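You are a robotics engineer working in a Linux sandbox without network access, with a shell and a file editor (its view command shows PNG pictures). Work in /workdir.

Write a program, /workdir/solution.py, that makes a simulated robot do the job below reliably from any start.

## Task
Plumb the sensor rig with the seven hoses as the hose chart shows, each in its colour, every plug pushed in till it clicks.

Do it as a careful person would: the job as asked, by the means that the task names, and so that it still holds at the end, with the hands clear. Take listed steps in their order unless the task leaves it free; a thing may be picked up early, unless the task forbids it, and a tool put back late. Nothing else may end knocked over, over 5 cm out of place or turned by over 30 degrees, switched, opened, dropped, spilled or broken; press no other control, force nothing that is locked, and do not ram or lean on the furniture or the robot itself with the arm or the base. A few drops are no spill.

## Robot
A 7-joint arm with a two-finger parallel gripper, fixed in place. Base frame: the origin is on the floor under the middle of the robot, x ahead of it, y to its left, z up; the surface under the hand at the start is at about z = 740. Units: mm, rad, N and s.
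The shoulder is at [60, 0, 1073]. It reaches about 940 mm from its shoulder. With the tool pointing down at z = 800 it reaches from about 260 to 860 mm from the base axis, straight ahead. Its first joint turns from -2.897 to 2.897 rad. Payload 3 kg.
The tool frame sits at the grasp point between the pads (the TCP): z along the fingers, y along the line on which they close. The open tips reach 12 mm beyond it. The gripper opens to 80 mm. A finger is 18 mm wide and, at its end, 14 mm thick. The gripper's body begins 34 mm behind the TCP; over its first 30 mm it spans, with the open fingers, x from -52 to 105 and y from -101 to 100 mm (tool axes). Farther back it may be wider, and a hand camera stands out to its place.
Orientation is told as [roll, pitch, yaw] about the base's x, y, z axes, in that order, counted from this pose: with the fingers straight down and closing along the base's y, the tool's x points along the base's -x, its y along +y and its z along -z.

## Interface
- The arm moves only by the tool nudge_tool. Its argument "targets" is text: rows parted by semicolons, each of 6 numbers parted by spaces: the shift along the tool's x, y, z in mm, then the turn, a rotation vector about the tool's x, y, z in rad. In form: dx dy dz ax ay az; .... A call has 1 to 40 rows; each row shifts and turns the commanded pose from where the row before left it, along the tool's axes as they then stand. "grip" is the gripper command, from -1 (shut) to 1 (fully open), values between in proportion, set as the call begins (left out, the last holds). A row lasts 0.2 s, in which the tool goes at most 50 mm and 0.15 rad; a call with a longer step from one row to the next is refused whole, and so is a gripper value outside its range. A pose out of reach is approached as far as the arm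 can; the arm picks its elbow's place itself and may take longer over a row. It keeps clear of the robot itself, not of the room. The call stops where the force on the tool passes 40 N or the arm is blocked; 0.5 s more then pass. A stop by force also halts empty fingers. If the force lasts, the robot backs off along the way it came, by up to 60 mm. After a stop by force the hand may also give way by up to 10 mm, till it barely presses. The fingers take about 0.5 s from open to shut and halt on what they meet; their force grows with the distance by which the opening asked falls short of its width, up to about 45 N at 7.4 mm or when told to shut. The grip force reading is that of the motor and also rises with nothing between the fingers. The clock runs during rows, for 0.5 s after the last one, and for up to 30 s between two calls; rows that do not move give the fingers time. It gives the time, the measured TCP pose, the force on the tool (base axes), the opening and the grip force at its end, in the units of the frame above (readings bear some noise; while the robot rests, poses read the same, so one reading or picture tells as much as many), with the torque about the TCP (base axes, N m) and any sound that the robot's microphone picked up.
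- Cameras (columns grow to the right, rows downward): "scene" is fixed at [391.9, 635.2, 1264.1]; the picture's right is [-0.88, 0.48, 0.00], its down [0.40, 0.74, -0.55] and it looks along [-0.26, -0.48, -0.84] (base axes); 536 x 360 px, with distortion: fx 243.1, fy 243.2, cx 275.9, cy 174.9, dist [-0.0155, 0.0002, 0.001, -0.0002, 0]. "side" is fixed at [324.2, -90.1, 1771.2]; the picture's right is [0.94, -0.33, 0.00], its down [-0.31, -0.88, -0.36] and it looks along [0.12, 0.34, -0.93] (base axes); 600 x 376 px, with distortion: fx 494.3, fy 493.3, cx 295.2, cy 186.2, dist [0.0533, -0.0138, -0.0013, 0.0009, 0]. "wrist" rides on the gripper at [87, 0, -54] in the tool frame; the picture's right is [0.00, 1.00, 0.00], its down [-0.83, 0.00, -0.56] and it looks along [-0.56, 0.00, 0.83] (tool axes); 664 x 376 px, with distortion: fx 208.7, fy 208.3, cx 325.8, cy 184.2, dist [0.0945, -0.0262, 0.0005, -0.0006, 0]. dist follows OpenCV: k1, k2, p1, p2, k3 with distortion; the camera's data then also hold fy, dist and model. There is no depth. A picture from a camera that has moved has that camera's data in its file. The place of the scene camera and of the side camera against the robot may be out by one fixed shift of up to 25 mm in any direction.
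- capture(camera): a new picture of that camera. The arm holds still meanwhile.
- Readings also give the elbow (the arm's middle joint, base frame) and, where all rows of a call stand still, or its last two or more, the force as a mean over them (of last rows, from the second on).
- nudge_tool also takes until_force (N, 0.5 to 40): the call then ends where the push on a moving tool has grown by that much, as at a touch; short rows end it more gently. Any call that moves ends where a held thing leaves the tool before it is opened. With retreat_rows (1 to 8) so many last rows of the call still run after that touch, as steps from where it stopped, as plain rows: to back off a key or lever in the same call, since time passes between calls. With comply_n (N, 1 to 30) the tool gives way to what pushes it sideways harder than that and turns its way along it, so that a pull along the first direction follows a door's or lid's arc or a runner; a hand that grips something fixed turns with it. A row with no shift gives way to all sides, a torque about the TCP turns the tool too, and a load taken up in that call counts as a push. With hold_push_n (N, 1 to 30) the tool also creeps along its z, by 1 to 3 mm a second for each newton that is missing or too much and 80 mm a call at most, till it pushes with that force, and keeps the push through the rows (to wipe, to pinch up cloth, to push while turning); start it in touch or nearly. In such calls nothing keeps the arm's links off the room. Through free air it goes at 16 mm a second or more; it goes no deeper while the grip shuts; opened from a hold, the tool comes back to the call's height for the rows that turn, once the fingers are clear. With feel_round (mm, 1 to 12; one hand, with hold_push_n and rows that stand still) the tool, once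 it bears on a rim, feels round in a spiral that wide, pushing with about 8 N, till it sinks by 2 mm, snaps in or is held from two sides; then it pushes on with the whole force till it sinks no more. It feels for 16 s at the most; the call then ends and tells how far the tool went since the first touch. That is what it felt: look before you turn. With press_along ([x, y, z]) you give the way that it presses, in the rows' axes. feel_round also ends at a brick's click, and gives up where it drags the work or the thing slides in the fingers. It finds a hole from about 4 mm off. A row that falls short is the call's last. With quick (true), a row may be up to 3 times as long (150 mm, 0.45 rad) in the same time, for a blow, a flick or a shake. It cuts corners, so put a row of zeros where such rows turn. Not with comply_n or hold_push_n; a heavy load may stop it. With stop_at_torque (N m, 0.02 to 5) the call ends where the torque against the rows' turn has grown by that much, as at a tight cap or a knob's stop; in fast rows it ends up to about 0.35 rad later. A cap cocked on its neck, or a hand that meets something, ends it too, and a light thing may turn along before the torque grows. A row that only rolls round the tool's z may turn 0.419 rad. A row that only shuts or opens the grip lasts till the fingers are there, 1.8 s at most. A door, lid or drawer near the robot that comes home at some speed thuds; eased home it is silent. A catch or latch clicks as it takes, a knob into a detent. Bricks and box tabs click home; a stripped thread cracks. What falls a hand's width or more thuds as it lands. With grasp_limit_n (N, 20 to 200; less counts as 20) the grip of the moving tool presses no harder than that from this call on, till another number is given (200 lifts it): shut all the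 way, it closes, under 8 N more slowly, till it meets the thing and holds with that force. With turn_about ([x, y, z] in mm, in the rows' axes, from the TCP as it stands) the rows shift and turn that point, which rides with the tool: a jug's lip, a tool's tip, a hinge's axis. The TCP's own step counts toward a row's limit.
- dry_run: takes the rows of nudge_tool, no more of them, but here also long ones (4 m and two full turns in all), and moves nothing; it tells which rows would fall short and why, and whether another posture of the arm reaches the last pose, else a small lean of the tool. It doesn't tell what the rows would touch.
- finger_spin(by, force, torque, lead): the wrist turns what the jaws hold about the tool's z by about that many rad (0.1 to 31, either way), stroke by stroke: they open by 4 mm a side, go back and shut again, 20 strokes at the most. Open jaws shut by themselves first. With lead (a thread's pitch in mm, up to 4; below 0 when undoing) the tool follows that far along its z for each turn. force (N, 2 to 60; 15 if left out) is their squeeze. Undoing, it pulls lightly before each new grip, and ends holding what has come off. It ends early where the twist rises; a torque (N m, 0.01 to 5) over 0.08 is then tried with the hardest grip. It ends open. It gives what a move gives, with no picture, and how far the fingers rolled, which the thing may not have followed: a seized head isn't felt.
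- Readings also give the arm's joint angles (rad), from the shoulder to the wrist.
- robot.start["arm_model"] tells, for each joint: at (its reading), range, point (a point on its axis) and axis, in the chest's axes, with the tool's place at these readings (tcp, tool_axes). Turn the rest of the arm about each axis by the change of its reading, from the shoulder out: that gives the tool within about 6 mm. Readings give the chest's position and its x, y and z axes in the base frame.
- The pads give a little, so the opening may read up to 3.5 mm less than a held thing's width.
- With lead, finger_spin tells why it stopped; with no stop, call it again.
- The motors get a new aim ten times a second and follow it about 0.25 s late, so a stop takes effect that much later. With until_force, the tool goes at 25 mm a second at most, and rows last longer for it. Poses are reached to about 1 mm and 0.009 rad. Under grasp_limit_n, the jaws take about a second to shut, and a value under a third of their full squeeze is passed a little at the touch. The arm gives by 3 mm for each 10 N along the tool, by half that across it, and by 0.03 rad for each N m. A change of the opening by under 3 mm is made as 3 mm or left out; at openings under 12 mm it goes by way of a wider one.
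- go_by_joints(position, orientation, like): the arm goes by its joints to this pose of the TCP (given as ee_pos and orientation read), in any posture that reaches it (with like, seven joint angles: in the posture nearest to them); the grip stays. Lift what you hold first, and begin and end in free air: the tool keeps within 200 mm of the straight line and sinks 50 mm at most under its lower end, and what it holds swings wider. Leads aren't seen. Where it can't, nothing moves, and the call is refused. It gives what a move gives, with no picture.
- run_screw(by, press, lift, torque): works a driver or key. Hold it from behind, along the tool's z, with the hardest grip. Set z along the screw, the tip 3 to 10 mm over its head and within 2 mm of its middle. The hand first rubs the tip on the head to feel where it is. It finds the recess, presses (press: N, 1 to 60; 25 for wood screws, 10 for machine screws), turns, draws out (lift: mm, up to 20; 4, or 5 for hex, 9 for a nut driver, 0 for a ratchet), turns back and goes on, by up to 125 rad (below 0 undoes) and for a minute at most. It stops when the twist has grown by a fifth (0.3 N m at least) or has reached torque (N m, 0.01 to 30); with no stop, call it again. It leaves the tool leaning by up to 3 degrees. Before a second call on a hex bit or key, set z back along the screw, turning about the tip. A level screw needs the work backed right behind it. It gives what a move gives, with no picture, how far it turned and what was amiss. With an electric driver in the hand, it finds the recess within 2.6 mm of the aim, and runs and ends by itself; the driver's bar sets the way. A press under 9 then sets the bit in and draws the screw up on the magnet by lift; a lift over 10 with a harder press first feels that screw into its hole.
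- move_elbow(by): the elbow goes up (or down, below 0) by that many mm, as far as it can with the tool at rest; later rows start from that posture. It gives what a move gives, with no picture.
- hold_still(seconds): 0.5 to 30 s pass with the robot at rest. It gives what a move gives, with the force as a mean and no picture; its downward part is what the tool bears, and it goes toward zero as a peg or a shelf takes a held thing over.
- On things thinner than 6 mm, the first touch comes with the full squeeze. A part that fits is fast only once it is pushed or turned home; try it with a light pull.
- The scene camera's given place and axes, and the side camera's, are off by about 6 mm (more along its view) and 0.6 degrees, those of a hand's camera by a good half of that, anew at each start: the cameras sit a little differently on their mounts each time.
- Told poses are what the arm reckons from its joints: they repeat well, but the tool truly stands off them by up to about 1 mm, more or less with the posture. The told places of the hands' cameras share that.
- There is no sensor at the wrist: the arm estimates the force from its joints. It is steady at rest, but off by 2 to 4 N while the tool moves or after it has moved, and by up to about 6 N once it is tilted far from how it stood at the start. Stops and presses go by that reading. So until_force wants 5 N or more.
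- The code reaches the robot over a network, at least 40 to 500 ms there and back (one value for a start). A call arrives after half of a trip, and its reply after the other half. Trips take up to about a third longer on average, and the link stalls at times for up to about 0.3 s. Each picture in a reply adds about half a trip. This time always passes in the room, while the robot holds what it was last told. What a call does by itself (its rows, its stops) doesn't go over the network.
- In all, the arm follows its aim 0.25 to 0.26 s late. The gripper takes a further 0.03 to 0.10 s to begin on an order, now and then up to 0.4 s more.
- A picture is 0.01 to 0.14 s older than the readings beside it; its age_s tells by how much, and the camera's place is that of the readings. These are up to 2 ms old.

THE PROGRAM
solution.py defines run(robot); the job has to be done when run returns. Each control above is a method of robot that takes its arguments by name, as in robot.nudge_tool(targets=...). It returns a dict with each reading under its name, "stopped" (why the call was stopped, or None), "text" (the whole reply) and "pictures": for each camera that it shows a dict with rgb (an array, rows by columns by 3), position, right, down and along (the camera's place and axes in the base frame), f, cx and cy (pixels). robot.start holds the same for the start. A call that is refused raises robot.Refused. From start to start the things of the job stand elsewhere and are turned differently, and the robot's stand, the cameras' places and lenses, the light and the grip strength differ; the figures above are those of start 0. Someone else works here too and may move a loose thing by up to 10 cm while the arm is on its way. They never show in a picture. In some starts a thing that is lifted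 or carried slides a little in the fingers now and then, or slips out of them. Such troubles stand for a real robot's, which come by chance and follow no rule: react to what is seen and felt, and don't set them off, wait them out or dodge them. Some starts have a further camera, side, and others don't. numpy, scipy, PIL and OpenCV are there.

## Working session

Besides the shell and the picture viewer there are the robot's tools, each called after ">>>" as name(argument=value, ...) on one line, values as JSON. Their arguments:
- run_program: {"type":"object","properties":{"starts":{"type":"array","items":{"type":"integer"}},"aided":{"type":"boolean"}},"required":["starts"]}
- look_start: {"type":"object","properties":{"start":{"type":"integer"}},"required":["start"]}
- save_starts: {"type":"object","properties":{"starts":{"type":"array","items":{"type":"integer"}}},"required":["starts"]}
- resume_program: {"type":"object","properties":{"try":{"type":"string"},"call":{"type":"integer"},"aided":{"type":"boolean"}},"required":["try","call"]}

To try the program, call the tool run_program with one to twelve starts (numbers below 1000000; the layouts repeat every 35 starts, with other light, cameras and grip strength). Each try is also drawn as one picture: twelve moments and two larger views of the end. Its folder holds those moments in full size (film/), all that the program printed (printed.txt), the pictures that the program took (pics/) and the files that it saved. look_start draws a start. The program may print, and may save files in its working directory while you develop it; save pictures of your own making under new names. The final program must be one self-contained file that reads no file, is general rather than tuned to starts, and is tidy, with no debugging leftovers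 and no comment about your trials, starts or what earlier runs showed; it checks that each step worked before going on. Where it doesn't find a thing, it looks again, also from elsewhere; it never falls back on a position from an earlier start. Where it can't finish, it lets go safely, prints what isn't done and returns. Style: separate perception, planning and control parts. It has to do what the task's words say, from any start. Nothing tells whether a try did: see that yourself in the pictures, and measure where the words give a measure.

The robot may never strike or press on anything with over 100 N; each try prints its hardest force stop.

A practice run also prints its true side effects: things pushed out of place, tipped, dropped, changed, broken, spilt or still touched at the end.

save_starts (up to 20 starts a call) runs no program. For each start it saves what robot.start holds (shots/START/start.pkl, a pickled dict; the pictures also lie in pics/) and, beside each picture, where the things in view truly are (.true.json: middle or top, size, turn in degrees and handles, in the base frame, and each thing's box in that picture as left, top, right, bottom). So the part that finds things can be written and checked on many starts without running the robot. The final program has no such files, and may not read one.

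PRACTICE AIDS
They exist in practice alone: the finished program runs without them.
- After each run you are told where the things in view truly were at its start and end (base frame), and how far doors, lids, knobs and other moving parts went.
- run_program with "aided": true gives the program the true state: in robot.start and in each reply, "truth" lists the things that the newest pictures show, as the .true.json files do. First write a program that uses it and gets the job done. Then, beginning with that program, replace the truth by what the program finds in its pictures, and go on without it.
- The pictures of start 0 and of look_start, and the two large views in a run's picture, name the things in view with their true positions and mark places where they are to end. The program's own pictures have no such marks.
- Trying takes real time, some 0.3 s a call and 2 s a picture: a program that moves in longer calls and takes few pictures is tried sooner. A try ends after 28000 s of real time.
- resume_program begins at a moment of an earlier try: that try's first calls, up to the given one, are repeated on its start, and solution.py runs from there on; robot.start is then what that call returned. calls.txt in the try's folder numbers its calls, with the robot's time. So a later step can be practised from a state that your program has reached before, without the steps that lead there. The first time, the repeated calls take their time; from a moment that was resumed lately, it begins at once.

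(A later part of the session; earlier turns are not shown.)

```bash
cd /workdir; wc -l src/*.py; cat src/a_head.py src/b_see.py
```

```text
  192 src/a_head.py
  348 src/b_see.py
  234 src/c_plan.py
  174 src/d_arm.py
  430 src/e_job.py
   29 src/x_collect.py
  112 src/x_log.py
   21 src/x_resume.py
 1540 total
"""Plumb the sensor rig with the seven hoses of the hose chart.

A lying plug is taken by its barrel with the hand leaning back over the hose. At its port the
slanted tip is slid over the rim until it drops into the hole; the hand goes on, which swings the
plug upright between the pads, and then pushes it home. The far end of the hose is laid out on a
free spot beside the rig, from where it is plugged in the same way.

Units are mm, rad and N, in the robot's base frame unless a name says otherwise.
"""
import itertools
from dataclasses import dataclass, replace

import cv2
import numpy as np
from scipy.optimize import brentq, least_squares, minimize
from scipy.spatial import ConvexHull
from scipy.spatial.transform import Rotation

# ======================================================================================
# The job and the shapes of its parts
# ======================================================================================

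CHART = (("white", "FG"), ("white", "HV"), ("blue", "4A"), ("yellow", "2C"),
         ("red", "1B"), ("green", "3D"), ("white", "PE"))

# The rig's frame: x to its back, y to its left, z up, with the origin on the bench under port V.
PORTS = {"1": (32, 38, 55), "2": (32, -38, 55), "3": (-32, 38, 55), "4": (-32, -38, 55),
         "V": (0, 0, 55), "A": (28, -119.3, 45), "B": (28, -175.4, 45),
         "C": (-30, -119.3, 45), "D": (-30, -175.4, 45), "P": (107.6, 46, 69),
         "E": (107.6, -26, 59), "F": (107.6, -74, 59), "G": (107.6, -136.2, 59),
         "H": (107.6, -184.3, 59)}
# Boxes of the rig as x from, x to, y from, y to, top.
BLOCKS = ((-81, 140, -217, 106, 12), (-65, 54, -62, 62, 40), (-65, 51, -200, -94, 30),
          (70, 127, -205, -115, 44), (70, 127, -93, -7, 44), (69, 128, 16, 92, 54),
          (-21, 5, 62, 106, 41))
BENCH_Z = 740.0
MAT = 8.0

# A plug is measured from the middle of its coloured barrel; its tip ends in a ball.
BARREL_RADIUS, BARREL_HALF, TIP, BALL = 6.5, 12.0, 22.0, 2.6
# The edges of one half of a plug seen from its side, from (along, across) to (along, across).
PLUG_EDGES = np.array([[(21.8, 0), (21, 1.7)], [(19, 2.6), (13.5, 2.6)], [(12.4, 0), (12.4, 2)], [(12.4, 3.8), (12.2, 5.6)],
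                       [(11, 6.5), (4, 6.5)], [(3, 6.5), (-11, 6.5)], [(-12.2, 5.8), (-12.4, 4.5)],
                       [(-12.4, 3), (-12.4, 0)], [(-13.5, 3.9), (-19, 3)], [(-20.2, 2), (-20.2, 0)]])

UP = np.array([0.0, 0.0, 1.0])
deg = np.radians


# ======================================================================================
# Geometry
# ======================================================================================

def unit(vector):
    return np.asarray(vector, float) / np.linalg.norm(vector)


def level(heading):
    """The level unit vector with this heading."""
    return np.array([np.cos(heading), np.sin(heading), 0.0])


def heading_of(vector):
    return np.arctan2(vector[1], vector[0])


def wrap(angle):
    return (angle + np.pi) % (2 * np.pi) - np.pi


def tool_axes(heading, tilt):
    """The tool's axes with the camera's side towards `heading` and lowered by `tilt`."""
    ahead = level(heading)
    x = ahead * np.cos(tilt) - UP * np.sin(tilt)
    z = -UP * np.cos(tilt) - ahead * np.sin(tilt)
    return np.column_stack([x, np.cross(z, x), z])


@dataclass
class Pose:
    """A pose of the tool whose fingers close along a level line."""
    position: np.ndarray
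    heading: float
    tilt: float

    @property
    def axes(self):
        return tool_axes(self.heading, self.tilt)

    def to_base(self, points):
        return points @ self.axes.T + self.position

    def to_tool(self, points):
        return (points - self.position) @ self.axes

    def shifted(self, shift):
        return replace(self, position=self.position + shift)

    def at_height(self, z):
        return self.shifted(UP * (z - self.position[2]))

    @staticmethod
    def placing(point_in_tool, point, heading, tilt):
        """The pose that brings a point of the tool to a point of the room."""
        return Pose(point - tool_axes(heading, tilt) @ point_in_tool, heading, tilt)


@dataclass
class Rig:
    origin: np.ndarray
    yaw: float

    @property
    def axes(self):
        return Rotation.from_euler("z", self.yaw).as_matrix()

    def to_base(self, points):
        return np.asarray(points, float) @ self.axes.T + self.origin

    def to_rig(self, points):
        return (np.asarray(points, float) - self.origin) @ self.axes

    def port(self, name):
        return self.to_base(PORTS[name])

    def floor(self, points):
        """The height of the bench or of the rig's blocks under points."""
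        x, y, _ = np.moveaxis(self.to_rig(points), -1, 0)
        tops = [top * ((x > x0) & (x < x1) & (y > y0) & (y < y1)) for x0, x1, y0, y1, top in BLOCKS]
        return self.origin[2] + np.max(tops, axis=0)


@dataclass
class Plug:
    """The middle of a plug's barrel and the direction of its tip."""
    centre: np.ndarray
    axis: np.ndarray
    score: float = 0.0


@dataclass
class Hold:
    """How a plug sits in the hand: the middle of its barrel in the tool's frame, and the angle
    by which the hand leans back over the hose from standing square on the plug."""
    centre: np.ndarray
    lean: float

    @property
    def axis(self):
        return np.array([np.cos(self.lean), 0.0, np.sin(self.lean)])

    @property
    def ball(self):
        return self.centre + (TIP - BALL) * self.axis

    @property
    def pivot(self):
        """The plug turns about the point where it leaves the pads at their rear edge."""
        return self.centre - self.axis * min(BARREL_HALF, (self.centre[0] + 8) / max(0.05, self.axis[0]))

    @property
    def sound(self):
        """Whether the barrel sticks out far enough to be plugged in, and is still held firmly."""
        return -1.5 < (self.centre - self.pivot) @ self.axis and self.centre @ self.axis < 17

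    def turned_to(self, ball):
        """The hold after the plug has turned between the pads till its tip is at this point."""
        way = ball - self.pivot
        turned = Hold(np.zeros(3), np.arctan2(way[2], way[0]))
        return replace(turned, centre=ball - turned.ball)


def prism(profile, y_from, y_to):
    return np.array([(x, y, z) for x, z in profile for y in (y_from, y_to)], float)


def finger_corners(opening):
    """Corner points of the two fingers in the tool's frame."""
    half = opening / 2
    finger = np.vstack([prism([(-9, 12), (9, 12)], half, half + 14), prism([(-11, -34), (11, -34)], half, half + 36)])
    return [finger, finger * [1, -1, 1]]


HAND = (prism([(21, -34), (-21, -34), (32, -95), (-32, -95), (32, -126), (-32, -126)], -102, 102),
        prism([(-52, -45), (-20, -45), (-52, -95), (-20, -95)], -23, 23),
        prism([(97, -47), (77, -61), (90, -80), (110, -66)], -22, 22),
        prism([(90, -63), (93, -72), (28, -92), (30, -101)], -10, 10),
        np.array([55 * level(angle) + [0, 0, z] for angle in deg(np.arange(0, 360, 45)) for z in (-126, -320)]))
PALM_EDGE = np.array([(x, y, z) for x, z in ((22, -33), (22, -45), (-21, -33)) for y in range(-100, 101, 10)], float)
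SHOULDER = np.array([60.0, 0.0, 1073.0])
CAMERA, CAMERA_LOOKS = np.array([87.0, 0.0, -54.0]), np.array([-0.56, 0.0, 0.83])

# ======================================================================================
# Perception
# ======================================================================================

class View:
    """A picture with its camera.

    `error` is the camera's shift and turn on its mount, `gains` undo its colour cast, `pose` is that
    of the hand it rides on, and `covers` are the corner points of the hand's parts in front of it.
    """

    def __init__(self, picture, error=np.zeros(6), gains=np.ones(3), pose=None, covers=()):
        self.picture, self.gains, self.pose, self.covers = picture, gains, pose, covers
        self.rgb = picture["rgb"]
        self._likeness = {}
        u, _, vt = np.linalg.svd(np.column_stack([picture[k] for k in ("right", "down", "along")]))
        self.told_axes = u @ vt
        self.focal = np.array([picture["f"], picture.get("fy", picture["f"])])
        self.middle = np.array([picture["cx"], picture["cy"]])
        self.lens = picture.get("dist", [0.0] * 5)
        self.correct(error)

    def correct(self, error):
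        self.position = np.array(self.picture["position"], float) + self.told_axes @ error[:3]
        self.axes = self.told_axes @ Rotation.from_rotvec(error[3:]).as_matrix()

    def project(self, points):
        """Pixels of points (..., 3); what lies behind the camera lands far outside the picture."""
        local = (points - self.position) @ self.axes
        depth = np.maximum(local[..., 2], 1.0)
        x, y = local[..., 0] / depth, local[..., 1] / depth
        r2 = x * x + y * y
        k1, k2, p1, p2, k3 = self.lens[:5]
        gain = 1 + r2 * (k1 + r2 * (k2 + r2 * k3))
        pixels = np.stack([x * gain + 2 * p1 * x * y + p2 * (r2 + 2 * x * x),
                           y * gain + 2 * p2 * x * y + p1 * (r2 + 2 * y * y)], -1)
        pixels = pixels * self.focal + self.middle
        pixels[r2 > 3.3] = -1000.0
        return pixels

    def shows(self, points, border=0):
        pixels = self.project(points)
        size = np.array(self.rgb.shape[1::-1])
        return np.all((pixels >= border) & (pixels <= size - 1 - border), axis=-1)

    def sample(self, image, points, outside=0.0):
        """Values of an image of this view at the pixels of points (..., 3)."""
        pixels = self.project(points).astype(np.float32)
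        rows = pixels.reshape(-1, pixels.shape[-2], 2)
        values = cv2.remap(image, rows, None, cv2.INTER_LINEAR, borderValue=outside)
        return values.reshape(pixels.shape[:-1] + image.shape[2:])

    def likeness(self, colour):
        """An image that is about 1 higher on a hose of this colour than around it; NaN if covered."""
        if colour not in self._likeness:
            rgb = cv2.GaussianBlur(self.rgb * self.gains, (0, 0), 0.6).astype(np.float32)
            r, g, b = np.moveaxis(rgb / (rgb.max(-1, keepdims=True) + 10), -1, 0)
            if colour == "white":
                image = np.log(rgb.min(-1) + 25) / 0.35
            else:
                image = {"red": (r - g - (g - b).clip(0)) / 0.55, "yellow": (np.minimum(r, g) - b - 0.1) / 0.45,
                         "blue": (b - g - 0.04) / 0.4, "green": (g - np.maximum(r, b)) / 0.42}[colour].clip(0, 1.1)
            for corners in self.covers:
                pixels = self.project(self.pose.to_base(corners)).astype(np.int32)
                cv2.fillConvexPoly(image, cv2.convexHull(pixels[pixels[:, 0] > -1000]), float("nan"))
            self._likeness[colour] = image
        return self._likeness[colour]

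    def colour_at(self, colour, points):
        return self.sample(self.likeness(colour), points, np.nan)


def level_grid(centre, half_x, half_y, step):
    """Points (rows along y, columns along x, 3) of a level rectangle."""
    x, y = np.meshgrid(np.arange(-half_x, half_x + step / 2, step),
                       np.arange(-half_y, half_y + step / 2, step))
    return np.stack([x, y, np.zeros_like(x)], -1) + centre


def find_rig(view):
    """Search a view for the pattern of the orange port caps; gives (caps matched, rig)."""
    step, pad = 3.0, 80
    red, green, blue = np.moveaxis(view.rgb.astype(np.float32), -1, 0)
    orange = np.minimum(red - green, 2.5 * (green - blue) + 10).clip(0) / (red + green + blue + 40)
    grid = level_grid(np.array([540.0, 0.0, BENCH_Z]), 450, 750, step)
    caps = {}
    for height in {port[2] for port in PORTS.values()}:
        seen = cv2.GaussianBlur(view.sample(orange, grid + UP * height), (0, 0), 1.3)
        spots = cv2.GaussianBlur(cv2.morphologyEx(seen, cv2.MORPH_TOPHAT, np.ones((9, 9))), (0, 0), 1)
        caps[height] = np.pad(((spots - 0.01) / 0.05).clip(0, 1), pad)
    rows, columns = grid.shape[:2]
    best = (0.0, None)
    for yaw in deg(np.arange(-180, 180, 2.0)):
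        votes = np.zeros((rows, columns), np.float32)
        for x, y, height in Rig(np.zeros(3), yaw).to_base(list(PORTS.values())):
            row, column = round(y / step) + pad, round(x / step) + pad
            votes += caps[round(height, 1)][row:row + rows, column:column + columns]
        _, score, _, (column, row) = cv2.minMaxLoc(cv2.GaussianBlur(votes, (0, 0), 1))
        if score > best[0]:
            best = (score, Rig(grid[row, column], yaw))
    return best


def match_port(view, guess, reach):
    """Find an empty port's ring within `reach` of a guess; gives (likeness, place on its level)."""
    step, half = 0.4, 6.4
    if not view.shows(guess[None], 8)[0]:
        return 0.0, guess
    radius = np.linalg.norm(level_grid(np.zeros(3), half, half, step), axis=-1)
    ring = cv2.GaussianBlur((radius > 3.2).astype(np.float32), (0, 0), 1.3)
    warmth = view.rgb[..., 0].astype(np.float32) - view.rgb[..., 2]
    patch = view.sample(warmth, level_grid(guess, reach + half, reach + half, step))
    scores = cv2.matchTemplate(patch, ring, cv2.TM_CCOEFF_NORMED, mask=(radius < 6.2).astype(np.float32))
    scores = np.nan_to_num(scores, posinf=0, neginf=0)
    _, score, _, (column, row) = cv2.minMaxLoc(scores)
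    if min(row, column) == 0 or max(row, column) == len(scores) - 1:
        return 0.0, guess

    def peak(before, after):
        return 0.5 * (before - after) / min(before - 2 * score + after, -1e-6)

    x = column + peak(scores[row, column - 1], scores[row, column + 1])
    y = row + peak(scores[row - 1, column], scores[row + 1, column])
    return score, guess + np.array([x * step - reach, y * step - reach, 0.0])


def fit_rig(views, rig, error, free_camera, names=tuple(PORTS)):
    """Refine the rig's pose, and the camera's mounting if free, from the empty ports in the views.

    Gives (rig, camera error, number of sightings that agree).
    """
    values = np.r_[rig.origin, rig.yaw, error]
    first = values.copy()
    slack = np.r_[30, 30, 0.15, 0.2, 8, 8, 8, 0.02, 0.02, 0.02]
    if not free_camera:
        slack[2], slack[4:] = 0.01, slack[4:] * 1e-4
    agreeing = 0
    for reach in (16.0, 6.0, 4.0):
        sightings = []
        for view in views:
            view.correct(values[4:])
            found = {name: match_port(view, Rig(values[:3], values[3]).port(name), reach) for name in names}
            found = {name: place for name, (score, place) in found.items() if score > 0.75}
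            if found:
                pixels = view.project(np.array(list(found.values())))
                sightings.append((view, np.array([PORTS[name] for name in found]), pixels))
        if not sightings:
            return rig, error, 0

        def misfit(scaled):
            trial = first + scaled * slack
            misses = []
            for view, ports, pixels in sightings:
                view.correct(trial[4:])
                misses.append((view.project(Rig(trial[:3], trial[3]).to_base(ports)) - pixels).ravel())
            return np.r_[np.concatenate(misses), 0.4 * scaled]

        result = least_squares(misfit, (values - first) / slack, loss="soft_l1", f_scale=0.5)
        values = first + result.x * slack
        agreeing = int(np.sum(np.linalg.norm(result.fun[:-10].reshape(-1, 2), axis=1) < 1.5))
    return Rig(values[:3], values[3]), values[4:], agreeing


def colour_gains(views, rig):
    """The factors that make the top of the rig's grey block read neutral."""
    top = rig.to_base(level_grid(UP * BLOCKS[1][4], 50, 50, 5))
    pixels = np.concatenate([view.sample(view.rgb, top)[view.shows(top)] for view in views])
    grey = np.median(pixels, axis=0)
    return grey.mean() / grey


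def known_mean(values, axis=None, unknown=np.nan):
    """The mean of the values that are not NaN."""
    known = np.isfinite(values)
    count = known.sum(axis)
    return np.where(count > 0, np.where(known, values, 0).sum(axis) / np.maximum(count, 1), unknown)


def barrel_outline(plug, eye, grow):
    """Points on the outline of a barrel, enlarged by `grow`, as seen from `eye`.

    Gives four rows: the two sides, then the end at the tip and the end at the hose.
    """
    ray = unit(plug.centre - eye)
    side = unit(np.cross(plug.axis, ray))
    bulge = np.cross(plug.axis, side) * np.sign(plug.axis @ ray)
    along = np.outer(np.linspace(-9.5, 9.5, 6), plug.axis)
    angles = deg([-58, -48, -38, 38, 48, 58])
    radius, half = BARREL_RADIUS + grow, BARREL_HALF + grow
    end = half * plug.axis + radius * (np.outer(np.sin(angles), side) + np.outer(np.cos(angles), bulge))
    return plug.centre + np.stack([along + radius * side, along - radius * side, end, -end])


def outline_contrasts(view, colour, plug, width):
    """How much more of the colour lies inside than outside the four parts of a plug's outline."""
    rings = np.stack([barrel_outline(plug, view.position, grow) for grow in (-width, width)])
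    inner, outer = view.colour_at(colour, rings)
    return known_mean((inner - outer).clip(-0.5, 1.5), axis=1)


def outline_match(views, colour, plug, width):
    return known_mean(np.array([outline_contrasts(view, colour, plug, width) for view in views]), 0, 0.0).mean()


def barrel_score(views, colour, plug):
    """How well the views show an evenly coloured barrel, set off all round, at this place."""
    scores = []
    for view in views:
        inside = view.colour_at(colour, np.concatenate([barrel_outline(plug, view.position, g) for g in (-3, -5.5)]))
        around = view.colour_at(colour, barrel_outline(plug, view.position, 2.5))
        if np.isfinite(inside).all() and np.isfinite(around).mean() > 0.7:
            dimmest, brightest = np.percentile(inside, [15, 85])
            set_off = min(1.0, dimmest - np.nanpercentile(around, 75))
            scores.append(set_off - max(0.0, brightest - dimmest - 0.6))
    return float(np.mean(scores)) if scores else 0.0


def hose_behind(views, colour, plug):
    """How clearly a hose leaves the end of the plug that is taken for its rear."""
    scores = []
    for view in views:
        side = unit(np.cross(plug.axis, plug.centre - view.position))
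        behind = plug.centre - np.outer([24, 27, 30, 33, 36], plug.axis)
        fan = view.colour_at(colour, behind[:, None] + np.outer(np.arange(-9, 9.1, 1.5), side))
        scores.append(known_mean(fan[:, 2:-2].max(axis=1) - np.median(fan, axis=1)))
    return known_mean(np.array(scores), unknown=0.0)


def fit_plug(views, colour, guess, rests_at=None):
    """Fit a plug to its outlines in the views, lying flat at the height `rests_at` if that is given."""
    def plug_at(values):
        rise, z = (0.0, rests_at) if rests_at is not None else (values[3] / 12, values[4])
        return Plug(np.r_[values[:2], z], level(values[2] / 12) * np.cos(rise) + UP * np.sin(rise))

    values = np.r_[guess.centre[:2], 12 * heading_of(guess.axis), 12 * np.arcsin(guess.axis[2]), guess.centre[2]]
    values = values[:3 if rests_at is not None else 5]
    for width in (2.2, 1.2):
        simplex = values + np.vstack([np.zeros(len(values)), np.eye(len(values)) * width])
        values = minimize(lambda trial: -outline_match(views, colour, plug_at(trial), width), values,
                          method="Nelder-Mead", options={"initial_simplex": simplex, "xatol": 0.1, "fatol": 0.003}).x
    plug = plug_at(values)
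    return replace(plug, score=barrel_score(views, colour, plug))


def barrel_kernels(angle, step):
    """Averaging kernels for three strips inside a flat barrel and four strips around it."""
    grid = level_grid(np.zeros(3), 20, 20, step)
    along, across = grid @ level(angle), grid @ level(angle + np.pi / 2)

    def strip(along_at, along_half, across_at, across_half):
        weights = ((along_half - np.abs(along - along_at)) / step + 0.5).clip(0, 1)
        weights *= ((across_half - np.abs(across - across_at)) / step + 0.5).clip(0, 1)
        return (weights / weights.sum()).astype(np.float32)

    return ([strip(0, 9, offset, 1.5) for offset in (-3.7, 0, 3.7)],
            [strip(0, 9, offset, 1.5) for offset in (-10, 10)]
            + [(strip(end, 2, -6, 1.5) + strip(end, 2, 6, 1.5)) / 2 for end in (-17.5, 17.5)])


def barrel_guesses(views, colour, rig, centre, reach, heights):
    """Rough places of barrels around a point, the likeliest first."""
    step = 2.0
    angles = deg(np.arange(0, 180, 15))
    kernels = [barrel_kernels(angle, step) for angle in angles]
    grid = level_grid(centre * [1, 1, 0], reach + 20, reach + 20, step)
    scores = np.zeros((len(heights), len(angles)) + grid.shape[:2], np.float32)
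    for i, height in enumerate(heights):
        maps = [view.colour_at(colour, grid + UP * height) for view in views]
        seen = [cv2.erode(np.isfinite(m).astype(np.uint8), np.ones((11, 11)), borderValue=0) for m in maps]
        for image, valid in zip(maps, seen):
            image = np.nan_to_num(image, nan=float(known_mean(image, unknown=0.0)))
            for j, (inside, around) in enumerate(kernels):
                contrast = (np.min([cv2.filter2D(image, -1, kernel) for kernel in inside], axis=0)
                            - np.max([cv2.filter2D(image, -1, kernel) for kernel in around], axis=0))
                scores[i, j] += contrast.clip(-0.3, 1) * valid
        scores[i] /= np.maximum(np.sum(seen, axis=0), 1 if len(heights) < 3 else 2)
        scores[i][:, rig.floor(grid) > height - 3] = 0
    best = scores.max(axis=(0, 1))
    guesses = []
    while len(guesses) < 10:
        _, score, _, (column, row) = cv2.minMaxLoc(best)
        if score < 0.25:
            break
        i, j = np.unravel_index(scores[:, :, row, column].argmax(), scores.shape[:2])
        guesses.append(Plug(grid[row, column] + UP * heights[i], level(angles[j]), score))
        cv2.circle(best, (column, row), 6, 0.0, -1)
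    return guesses


def rest_plug(views, colour, guess, rig):
    """Fit a loose plug; one that is about level with the bench or a mat is taken to lie flat on it."""
    heights = rig.origin[2] + BARREL_RADIUS + np.array([0.0, MAT])
    if guess.centre[2] > heights[1] + 1:
        guess = fit_plug(views, colour, guess)
        if guess.centre[2] > heights[1] + 6:
            return guess
    return max((fit_plug(views, colour, guess, height) for height in heights),
               key=lambda plug: outline_match(views, colour, plug, 1.2))


def loose_plugs(views, colour, rig, centre, reach, on_rig):
    """The plugs of a colour that lie within `reach` of a point."""
    heights = rig.origin[2] + BARREL_RADIUS + MAT * np.arange(9 if on_rig else 2)
    plugs = []
    for guess in barrel_guesses(views, colour, rig, centre, reach, heights):
        if all(np.linalg.norm(guess.centre - other.centre) > 18 for other in plugs):
            plug = rest_plug(views, colour, guess, rig)
            plug = max(plug, replace(plug, axis=-plug.axis), key=lambda facing: hose_behind(views, colour, facing))
            grounded = -4 < plug.centre[2] - BARREL_RADIUS - rig.floor(plug.centre) < 40
            if (plug.score > 0.55 and grounded and abs(plug.axis[2]) < 0.85
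                    and (colour != "white" or hose_behind(views, colour, plug) > 0.35)
                    and all(np.linalg.norm(plug.centre - other.centre) > 12 for other in plugs)):
                plugs.append(plug)
    return plugs


def held_match(view, hold, offsets):
    """How well a view shows the held plug when that is shifted by offsets (along, across).

    In the hand's shade a plug may be darker or lighter than what is behind it, so any step in
    colour counts for an edge; steps along the barrel count against it.
    """
    image = cv2.GaussianBlur(np.log(view.rgb.astype(np.float32) + 15), (0, 0), 0.8)

    def colours(points):
        places = hold.centre + (offsets[:, None] + points.reshape(-1, 2)) @ np.array([hold.axis, [0, 1, 0]])
        return view.sample(image, view.pose.to_base(places)).reshape(len(offsets), *points.shape[:2], 3)

    def strength(steps):
        return np.tanh(np.linalg.norm(steps, axis=-1) / 0.5).reshape(len(offsets), -1).mean(axis=1)

    ends = np.array([PLUG_EDGES, PLUG_EDGES * [1, -1]]).reshape(-1, 2, 2)
    way = ends[:, 1:] - ends[:, :1]
    normals = 0.6 * way[..., ::-1] * [1, -1] / np.linalg.norm(way, axis=-1, keepdims=True)
    edges = ends[:, :1] + way * np.linspace(0, 1, 5)[:, None]
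    barrel = colours(level_grid(np.zeros(3), 10, 4, 2)[..., :2])
    return strength((colours(edges + normals) - colours(edges - normals)).mean(axis=2)) - 0.7 * strength(np.diff(barrel, axis=2))


def fit_held(views, hold):
    """Find how far a held plug has slid along its axis, and its place across it; gives (score, hold)."""
    best = np.zeros(2)
    for reach, step in (((21, 2.5), 0.5), ((0.6, 0.6), 0.1)):
        offsets = best + level_grid(np.zeros(3), *reach, step).reshape(-1, 3)[:, :2]
        scores = np.mean([held_match(view, hold, offsets) for view in views], axis=0)
        scores -= 0.04 * np.tanh((offsets[:, 0] / 6) ** 2)
        best = offsets[scores.argmax()]
    return float(scores.max()), replace(hold, centre=hold.centre + best[0] * hold.axis + [0, best[1], 0])
```

```bash
cd /workdir; cat src/c_plan.py src/d_arm.py
```

```text
# ======================================================================================
# Planning
# ======================================================================================

OPENING = 27.0          # wide enough for a barrel, narrow enough to pass beside the next one
TRAVEL_Z = 925.0        # above the arches of the plugged hoses
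HANGING_Z = 1080.0      # a held hose hangs free of the bench
CROSSING_Z = 1200.0     # it hangs free of the rig and its hoses
LAY_DISTANCE = 220.0    # from a port to where the far plug of its hose is laid
FULL_STRETCH = 700.0    # from the shoulder to the wrist
LEAST_LEAN = deg(29)    # of a hold that can be swung upright in a port

# What stands around the rig, in its frame: the chart that leans behind it and a bin on its right.
CHART_FACE = np.array([(160 + 0.36 * z, y, z) for y in range(-330, 221, 15) for z in range(0, 311, 15)])
BIN = level_grid(np.array([120.0, -620.0, 130.0]), 120, 120, 20).reshape(-1, 3)


def ring(centre, radius):
    return np.array([centre + radius * level(angle) for angle in deg(np.arange(0, 360, 45))])


def distance_to_segments(point, segments):
    """The level distance from a point to the nearest of some segments."""
    distances = [np.inf]
    for start, end in segments:
        way, offset = (end - start)[:2], (point - start)[:2]
        distances.append(np.linalg.norm(offset - way * np.clip(offset @ way / (way @ way), 0, 1)))
    return min(distances)


def hose_span(plug):
    """The stretch that a plug and its half of a folded hose take up on a mat."""
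    return plug.centre + TIP * plug.axis, plug.centre - 160 * plug.axis


class Obstacles:
    """Points on everything rigid that the hand could meet."""

    def __init__(self, rig, seated, lying, mats):
        tops = [np.stack(np.meshgrid(np.linspace(x0, x1, (x1 - x0) // 8), np.linspace(y0, y1, (y1 - y0) // 8), top), -1)
                for x0, x1, y0, y1, top in BLOCKS]
        beside_mats = mats.outside(rig.to_base(CHART_FACE * [0, 1, 0] + CHART_FACE[0] * [1, 0, 0])) > 130
        points = [rig.to_base(part.reshape(-1, 3)) for part in tops + [CHART_FACE[beside_mats], BIN]]
        points += [ring(rig.port(name), 8) for name in PORTS]
        points += [ring(rig.port(name) + UP * height, radius)
                   for name in seated for height, radius in ((12, 6.5), (24, 6.5), (33, 3))]
        for plug in lying:
            side = unit(np.cross(plug.axis, UP))
            points.append([plug.centre + along * plug.axis + BARREL_RADIUS * out
                           for along in (-12, -4, 4, 12) for out in (side, UP, -side)])
        self.points = np.concatenate(points)
        self.ground = rig.origin[2] + MAT
        self._planes = {}

    def clearance(self, pose, opening):
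        """How far the hand stays from everything; the fingers, which have to go close, get 4 mm extra."""
        if opening not in self._planes:
            self._planes[opening] = [np.unique(ConvexHull(part).equations.round(6), axis=0)
                                     for part in finger_corners(opening) + list(HAND)]
        near = pose.to_tool(self.points[np.linalg.norm(self.points - pose.position, axis=1) < 340])
        gaps = [(near @ planes[:, :3].T + planes[:, 3]).max(axis=1).min(initial=99) for planes in self._planes[opening]]
        above_ground = pose.to_base(np.concatenate(HAND))[:, 2].min() - self.ground + MAT
        return min(gaps[0] + 4, gaps[1] + 4, above_ground, *gaps[2:])


def crowding(clearance):
    return 3 * max(0.0, 9 - clearance)


def near_wrist_stop(pose):
    """A cost that grows as the hand's heading nears the one that the wrist cannot take."""
    return max(0.0, 35 - abs(np.degrees(wrap(pose.heading - heading_of(pose.position) - deg(45)))))


def unwound(pose):
    """A pose's heading, counted so that turning between two of them avoids the wrist's stop."""
    middle = heading_of(pose.position) + deg(225)
    return middle + wrap(pose.heading - middle)


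def stretch(position, axes):
    """How far the wrist is from the shoulder with the tool at this place."""
    way = position - 207 * axes[:, 2] - SHOULDER
    along = way @ axes[:, 2]
    return np.hypot(along, np.sqrt(max(0.0, way @ way - along ** 2)) - 88)


def overreach(pose):
    """A cost that grows as the arm has to stretch for a pose."""
    length = stretch(pose.position, pose.axes)
    return 0.5 * max(0.0, length - 650) + 5 * max(0.0, length - FULL_STRETCH)


def leaned_into_reach(position, axes):
    """The tool's axes, leaned away from the shoulder as far as it takes to reach a place."""
    if stretch(position, axes) <= FULL_STRETCH + 5:
        return axes
    outward = unit(position - SHOULDER)
    hinge, most = unit(np.cross(axes[:, 2], outward)), max(0.0, np.arccos(axes[:, 2] @ outward) - deg(25))

    def leaned(angle):
        return Rotation.from_rotvec(angle * hinge).as_matrix() @ axes

    def excess(angle):
        return stretch(position, leaned(angle)) - FULL_STRETCH - 5

    return leaned(most if excess(most) > 0 else brentq(excess, 0, most))


def viewing(point, heading, tilt, distance):
    """The pose from which the hand's camera looks at a point."""
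    return Pose.placing(CAMERA + CAMERA_LOOKS * distance, point, heading, tilt)


def grasp(plug, lean, skew=0.0):
    """The pose that takes a lying plug, the fingertips just clear of the ground, and the hold it gives."""
    axis, down = np.array([np.cos(lean), 0, np.sin(lean)]), np.array([-np.sin(lean), 0, np.cos(lean)])
    depth = 12 * np.cos(lean) + 9 * abs(np.sin(lean)) - BARREL_RADIUS + 1
    hold = Hold(5 * max(0.0, lean / deg(45)) * axis + depth * down, lean)
    return Pose.placing(hold.centre, plug.centre, heading_of(plug.axis) + skew, -lean - np.arcsin(plug.axis[2])), hold


def plan_grasps(plug, obstacles):
    """The free ways to take a plug as (cost, pose, hold), the best first."""
    options = []
    for lean, skew in itertools.product((45, 40, 35, 30, 15, 0, -15), (0, 10, -10, 20, -20)):
        pose, hold = grasp(plug, deg(lean), deg(skew))
        clearance = obstacles.clearance(pose, OPENING)
        if clearance > 1 and abs(pose.tilt) < deg(55) and stretch(pose.position, pose.axes) < FULL_STRETCH - 3:
            cost = 45 - lean + 100 * (hold.lean < LEAST_LEAN) + 0.9 * abs(skew) + crowding(clearance + 4)
            options.append((cost + overreach(pose), pose, hold))
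    return sorted(options, key=lambda option: option[0])


@dataclass
class Insertion:
    """The poses with the slanted tip on the port's rim and with the plug upright and home."""
    on_rim: Pose
    home: Pose

    @staticmethod
    def into(port, hold, heading, tilt):
        pivot_height = BARREL_HALF + (hold.centre - hold.pivot) @ hold.axis
        return Insertion(Pose.placing(hold.ball, port + UP * BALL, heading, tilt),
                         Pose.placing(hold.pivot, port + UP * pivot_height, heading, tilt))


def plan_insertions(port, hold, hose_from, obstacles):
    """The free ways to plug into a port, the best first; the hose had best trail towards `hose_from`."""
    options = []
    for heading, slant in itertools.product(deg(np.arange(0, 360, 10)), (20, 25, 30, 35, 40)):
        tilt = np.pi / 2 - hold.lean - deg(slant)
        insertion = Insertion.into(port, hold, heading, tilt)
        clearance = min(obstacles.clearance(insertion.on_rim, 12.0), obstacles.clearance(insertion.home, 22.0))
        if clearance > 1 and stretch(insertion.home.position, insertion.home.axes) < FULL_STRETCH - 8:
            off_line = abs(np.degrees(wrap(heading - heading_of(port - hose_from))))
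            cost = 0.2 * off_line + 1.2 * abs(slant - 25) + crowding(clearance) + near_wrist_stop(insertion.home)
            options.append((cost, insertion))
    return [option[1] for option in sorted(options, key=lambda option: option[0])]


class Mats:
    """The parts of the two mats that the hoses took up: flat ground to lay plugs on."""

    def __init__(self, rig, plugs):
        self.height = rig.origin[2] + MAT + BARREL_RADIUS
        self.edges = []
        for on_left in (True, False):
            side = [plug for plug in plugs if (rig.to_rig(plug.centre)[1] > 0) == on_left]
            if side:
                behind = -unit(sum(plug.axis * np.sign(plug.axis @ (rig.origin - plug.centre)) for plug in side))
                corners = np.concatenate([ring(plug.centre + way * behind, 10) for plug in side for way in (0, 140)])
                self.edges.append(ConvexHull(corners[:, :2]).equations)
        if not self.edges:
            raise Trouble("no hoses were found")

    def outside(self, points):
        """How far points lie off the mats."""
        return np.min([(points[..., :2] @ edges[:, :2].T + edges[:, 2]).max(axis=-1) for edges in self.edges], axis=0)

    def cost_of_lying(self, centre, heading, obstacles, spare):
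        """How hard it would be to take up a plug that is laid down here, and that plug."""
        plug = Plug(np.r_[centre[:2], self.height], level(heading))
        spans = [hose_span(other) for other in spare]
        room = min(distance_to_segments(plug.centre + along * plug.axis, spans) for along in (-30, 10, 50))
        cost = 3 * max(0.0, 50 - room) + 0.2 * max(0.0, 100 - room) + 2 * max(0.0, self.outside(centre) + 15)
        if cost > 150:
            return 150 + cost, plug
        steep, shallow = (grasp(plug, deg(lean))[0] for lean in (35, 45))
        return (cost + 0.6 * near_wrist_stop(steep) + overreach(shallow)
                + crowding(obstacles.clearance(steep.shifted(-10 * plug.axis), OPENING))
                + 0.3 * crowding(obstacles.clearance(shallow, OPENING))), plug


def plan_lay_out(rig, ports, taken, mats, obstacles, spare):
    """Choose the port to be plugged first and where the far plug of the hose is laid meanwhile.

    Gives (cost, port, far plug).
    """
    options = []
    for name, heading in itertools.product(ports, deg(np.arange(0, 360, 3))):
        port = rig.port(name)
        cost, plug = mats.cost_of_lying(port + LAY_DISTANCE * level(heading), heading, obstacles, spare)
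        over_rig = np.mean(rig.floor(port + np.outer(np.arange(0, LAY_DISTANCE, 10), level(heading))) > rig.origin[2])
        other = rig.port(ports.replace(name, ""))
        twist = abs(unwound(Pose(other, heading_of(other - port), 0)) - unwound(Pose(plug.centre, heading, 0)))
        effort = 40 * over_rig + 12 * twist + 0.02 * np.linalg.norm(plug.centre - taken.centre)
        options.append((cost + effort, name, plug))
    return min(options, key=lambda option: option[0])


def plan_set_down(plug, anchor, mats, obstacles, spare):
    """A handier place for an awkward plug, near where it lay and, if plugged, within its hose's reach."""
    options = []
    for heading in deg(np.arange(0, 360, 10)):
        if anchor is None:
            places = [(plug.centre + distance * level(heading), heading_of(plug.axis) + deg(turn))
                      for distance in (50, 100, 150, 200, 260) for turn in (-90, -45, 0, 45, 90)]
        else:
            places = [(anchor + distance * level(heading), heading) for distance in (180, 200, 220)]
        for centre, facing in places:
            cost, place = mats.cost_of_lying(centre, facing, obstacles, spare)
            effort = 0.05 * np.linalg.norm(place.centre - plug.centre) + 4 * (1 - place.axis @ plug.axis)
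            options.append((cost + effort, place))
    return min(options, key=lambda option: option[0])[1]


def has_twin(plug, plugs, rig):
    """Whether a plug still lies as supplied: beside the other end of its hose, facing the rig."""
    return plug.axis @ unit(rig.origin - plug.centre) > 0.3 and any(
        other is not plug and other.axis @ plug.axis > 0.85 and np.linalg.norm(other.centre - plug.centre) < 60
        for other in plugs)


# ======================================================================================
# Control
# ======================================================================================

class Trouble(Exception):
    """A step that did not work out."""


class Arm:
    """The robot's controls in terms of poses."""

    def __init__(self, robot):
        self.robot = robot
        self.reading = robot.start
        self.aim = self.pose.position
        self.clicked = False
        self.popped = False

    def note(self, reply):
        """Keep a reply's readings and sounds."""
        if "ee_pos" in reply and "orientation" in reply:
            self.reading = reply
        self.clicked |= "snap" in str(reply.get("heard"))
        self.popped |= "pop" in str(reply.get("heard"))
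        return reply

    @property
    def axes(self):
        return Rotation.from_euler("xyz", self.reading["orientation"]).as_matrix() @ np.diag([-1.0, 1.0, -1.0])

    @property
    def pose(self):
        axes = self.axes
        return Pose(np.array(self.reading["ee_pos"], float),
                    np.arctan2(axes[0, 1], -axes[1, 1]), np.arctan2(-axes[2, 0], -axes[2, 2]))

    @property
    def force(self):
        return np.array(self.reading.get("mean force") or self.reading["force"], float)

    @property
    def width(self):
        return self.reading["grip_width"]

    def _rows(self, poses, step, turn):
        """Rows that lead through the poses in steps of at most `step` and `turn`."""
        here = self.pose
        wound = heading_of(here.position) + np.pi - self.reading["joint angles"][6]
        rows, position, axes = [], self.aim, self.axes
        start = np.r_[position, wound + wrap(here.heading - wound), here.tilt]
        for pose in poses:
            change = np.r_[pose.position, unwound(pose), pose.tilt] - start
            count = int(max(1, np.ceil(np.linalg.norm(change[:3]) / step), np.ceil(np.linalg.norm(change[3:]) / turn)))
            for stage in start + np.outer(np.arange(1, count + 1) / count, change):
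                way = stage[:3] - position
                twist = Rotation.from_matrix(axes.T @ leaned_into_reach(stage[:3], tool_axes(*stage[3:]))).as_rotvec()
                parts = int(np.linalg.norm(twist) / (1.05 * turn)) + 1
                for _ in range(parts):
                    rows.append(np.r_[axes.T @ way, twist] / parts)
                    axes = axes @ Rotation.from_rotvec(twist / parts).as_matrix()
                position = stage[:3]
            start = start + change
        return rows

    @staticmethod
    def _text(rows):
        return "; ".join(" ".join("%.5f" % value for value in row) for row in rows)

    def _send(self, rows, end, **options):
        """Run rows that end at the position `end`; tells whether all of them ran."""
        for first in range(0, len(rows), 40):
            if self.note(self.robot.nudge_tool(targets=self._text(rows[first:first + 40]), **options))["stopped"]:
                self.aim = self.pose.position
                return False
        self.aim = end
        return True

    def reaches(self, *poses):
        if stretch(poses[-1].position, poses[-1].axes) > FULL_STRETCH + 5:
            return False
        return "every row is in reach" in self.robot.dry_run(targets=self._text(self._rows(poses, 250, 0.7)[:40]))

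    def feel(self, *poses, speed=20.0, force=7.0, **options):
        """Move slowly through poses; tells whether something was touched on the way."""
        return not self._send(self._rows(poses, speed * 0.2, 0.05), poses[-1].position, until_force=force, **options)

    def move(self, *poses, speed=240.0, **options):
        """Move through free air."""
        ran = self._send(self._rows(poses, speed * 0.2, 0.14), poses[-1].position, **options)
        miss = self.pose.position - self.aim
        self.aim = self.aim + miss * (1.0 if np.linalg.norm(miss) > 3 else 0.4)
        wanted = leaned_into_reach(poses[-1].position, poses[-1].axes)
        if not ran or np.linalg.norm(miss) > 12 or (self.axes * wanted).sum() < 2.98:
            raise Trouble(self.reading["stopped"] or "a pose was out of reach")

    def shift(self, *shifts, rest=0, **options):
        """Shift the commanded pose by one vector a row, then stand still for `rest` rows."""
        rows = [np.r_[self.axes.T @ shift, 0, 0, 0] for shift in shifts] + [np.zeros(6)] * rest
        return self._send(rows, self.aim + np.sum(shifts, axis=0), **options)

    def rock(self, turn, point, shift):
        """Turn the hand about a point of the room while shifting it; tells whether nothing stopped it."""
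        row = np.r_[self.axes.T @ shift, self.axes.T @ turn] / 3
        return self._send([row] * 3, self.aim + shift + np.cross(turn, self.aim - point),
                          turn_about=self.pose.to_tool(point).tolist())

    def grip(self, opening, **options):
        self.shift(rest=1, grip=opening / 40 - 1, **options)

    def unfold(self):
        """Bring the arm by its joints back into an easy posture, high over the bench."""
        bearing = heading_of(self.pose.position)
        posture = [bearing, -0.25, 0.0, 2.4, 0.0, 1.0, -0.8]
        self.note(self.robot.go_by_joints(position=(450 * level(bearing) + UP * HANGING_Z).tolist(),
                                          orientation=[0.0, 0.0, float(wrap(bearing + 0.8))], like=posture))
        self.aim = self.pose.position

    @property
    def skew(self):
        """How far the shoulder has turned away from the hand."""
        return abs(wrap(self.reading["joint angles"][0] - heading_of(self.pose.position - 207 * self.axes[:, 2] - SHOULDER)))

    def raise_elbow(self):
        """The elbow wanders off to a side as the hand turns, which brings joints to their stops."""
        if self.skew > 0.35:
            self.note(self.robot.move_elbow(by=250))

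    def withdraw(self):
        """Rise from among the hoses, backing out from under any that has caught on the hand."""
        for ahead, left in ((-35, 0), (-35, 0), (0, 45), (0, -90), (90, 45)):
            here = self.pose
            if here.position[2] > TRAVEL_Z - 20 or not self.feel(here.at_height(TRAVEL_Z), speed=25, force=9):
                return
            here = self.pose.shifted(UP * -6)
            self.feel(here, here.shifted(ahead * level(here.heading) + left * level(here.heading + np.pi / 2)), speed=25)
        raise Trouble("the hand is caught in the hoses")

    def over(self, pose):
        """The way to a pose above the hoses: straight up from here if need be, then across."""
        here = self.pose
        rise = [here.at_height(TRAVEL_Z)] if here.position[2] < TRAVEL_Z - 10 else []
        return rise + [pose.at_height(max(TRAVEL_Z, pose.position[2]))]


class Eye:
    """The hand's camera."""

    def __init__(self, arm):
        self.arm = arm
        self.error = np.zeros(6)
        self.gains = np.ones(3)

    def look(self):
        picture = self.arm.note(self.arm.robot.capture(camera="wrist"))["pictures"]["wrist"]
        return View(picture, self.error, self.gains, self.arm.pose, finger_corners(self.arm.width) + [PALM_EDGE])

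    def look_from(self, *choices):
        """A view from the first of some poses that is in reach."""
        for pose in choices:
            way = self.arm.over(pose)
            if self.arm.reaches(*way):
                self.arm.move(*way)
                return self.look()
        raise Trouble("no place to look from is in reach")

    def look_over(self, point, offsets, turn=0.0):
        """Views of a point from the robot's side, the hand offset (outward, sideways) for each."""
        outward = heading_of(point)
        return [self.look_from(*[
            viewing(point + (out - back) * level(outward) + side * level(outward + np.pi / 2),
                    outward + np.pi + turn + deg(twist), deg(-12), 280)
            for twist in (0, 45, -45) for back in (0, 60, 120)]) for out, side in offsets]
```

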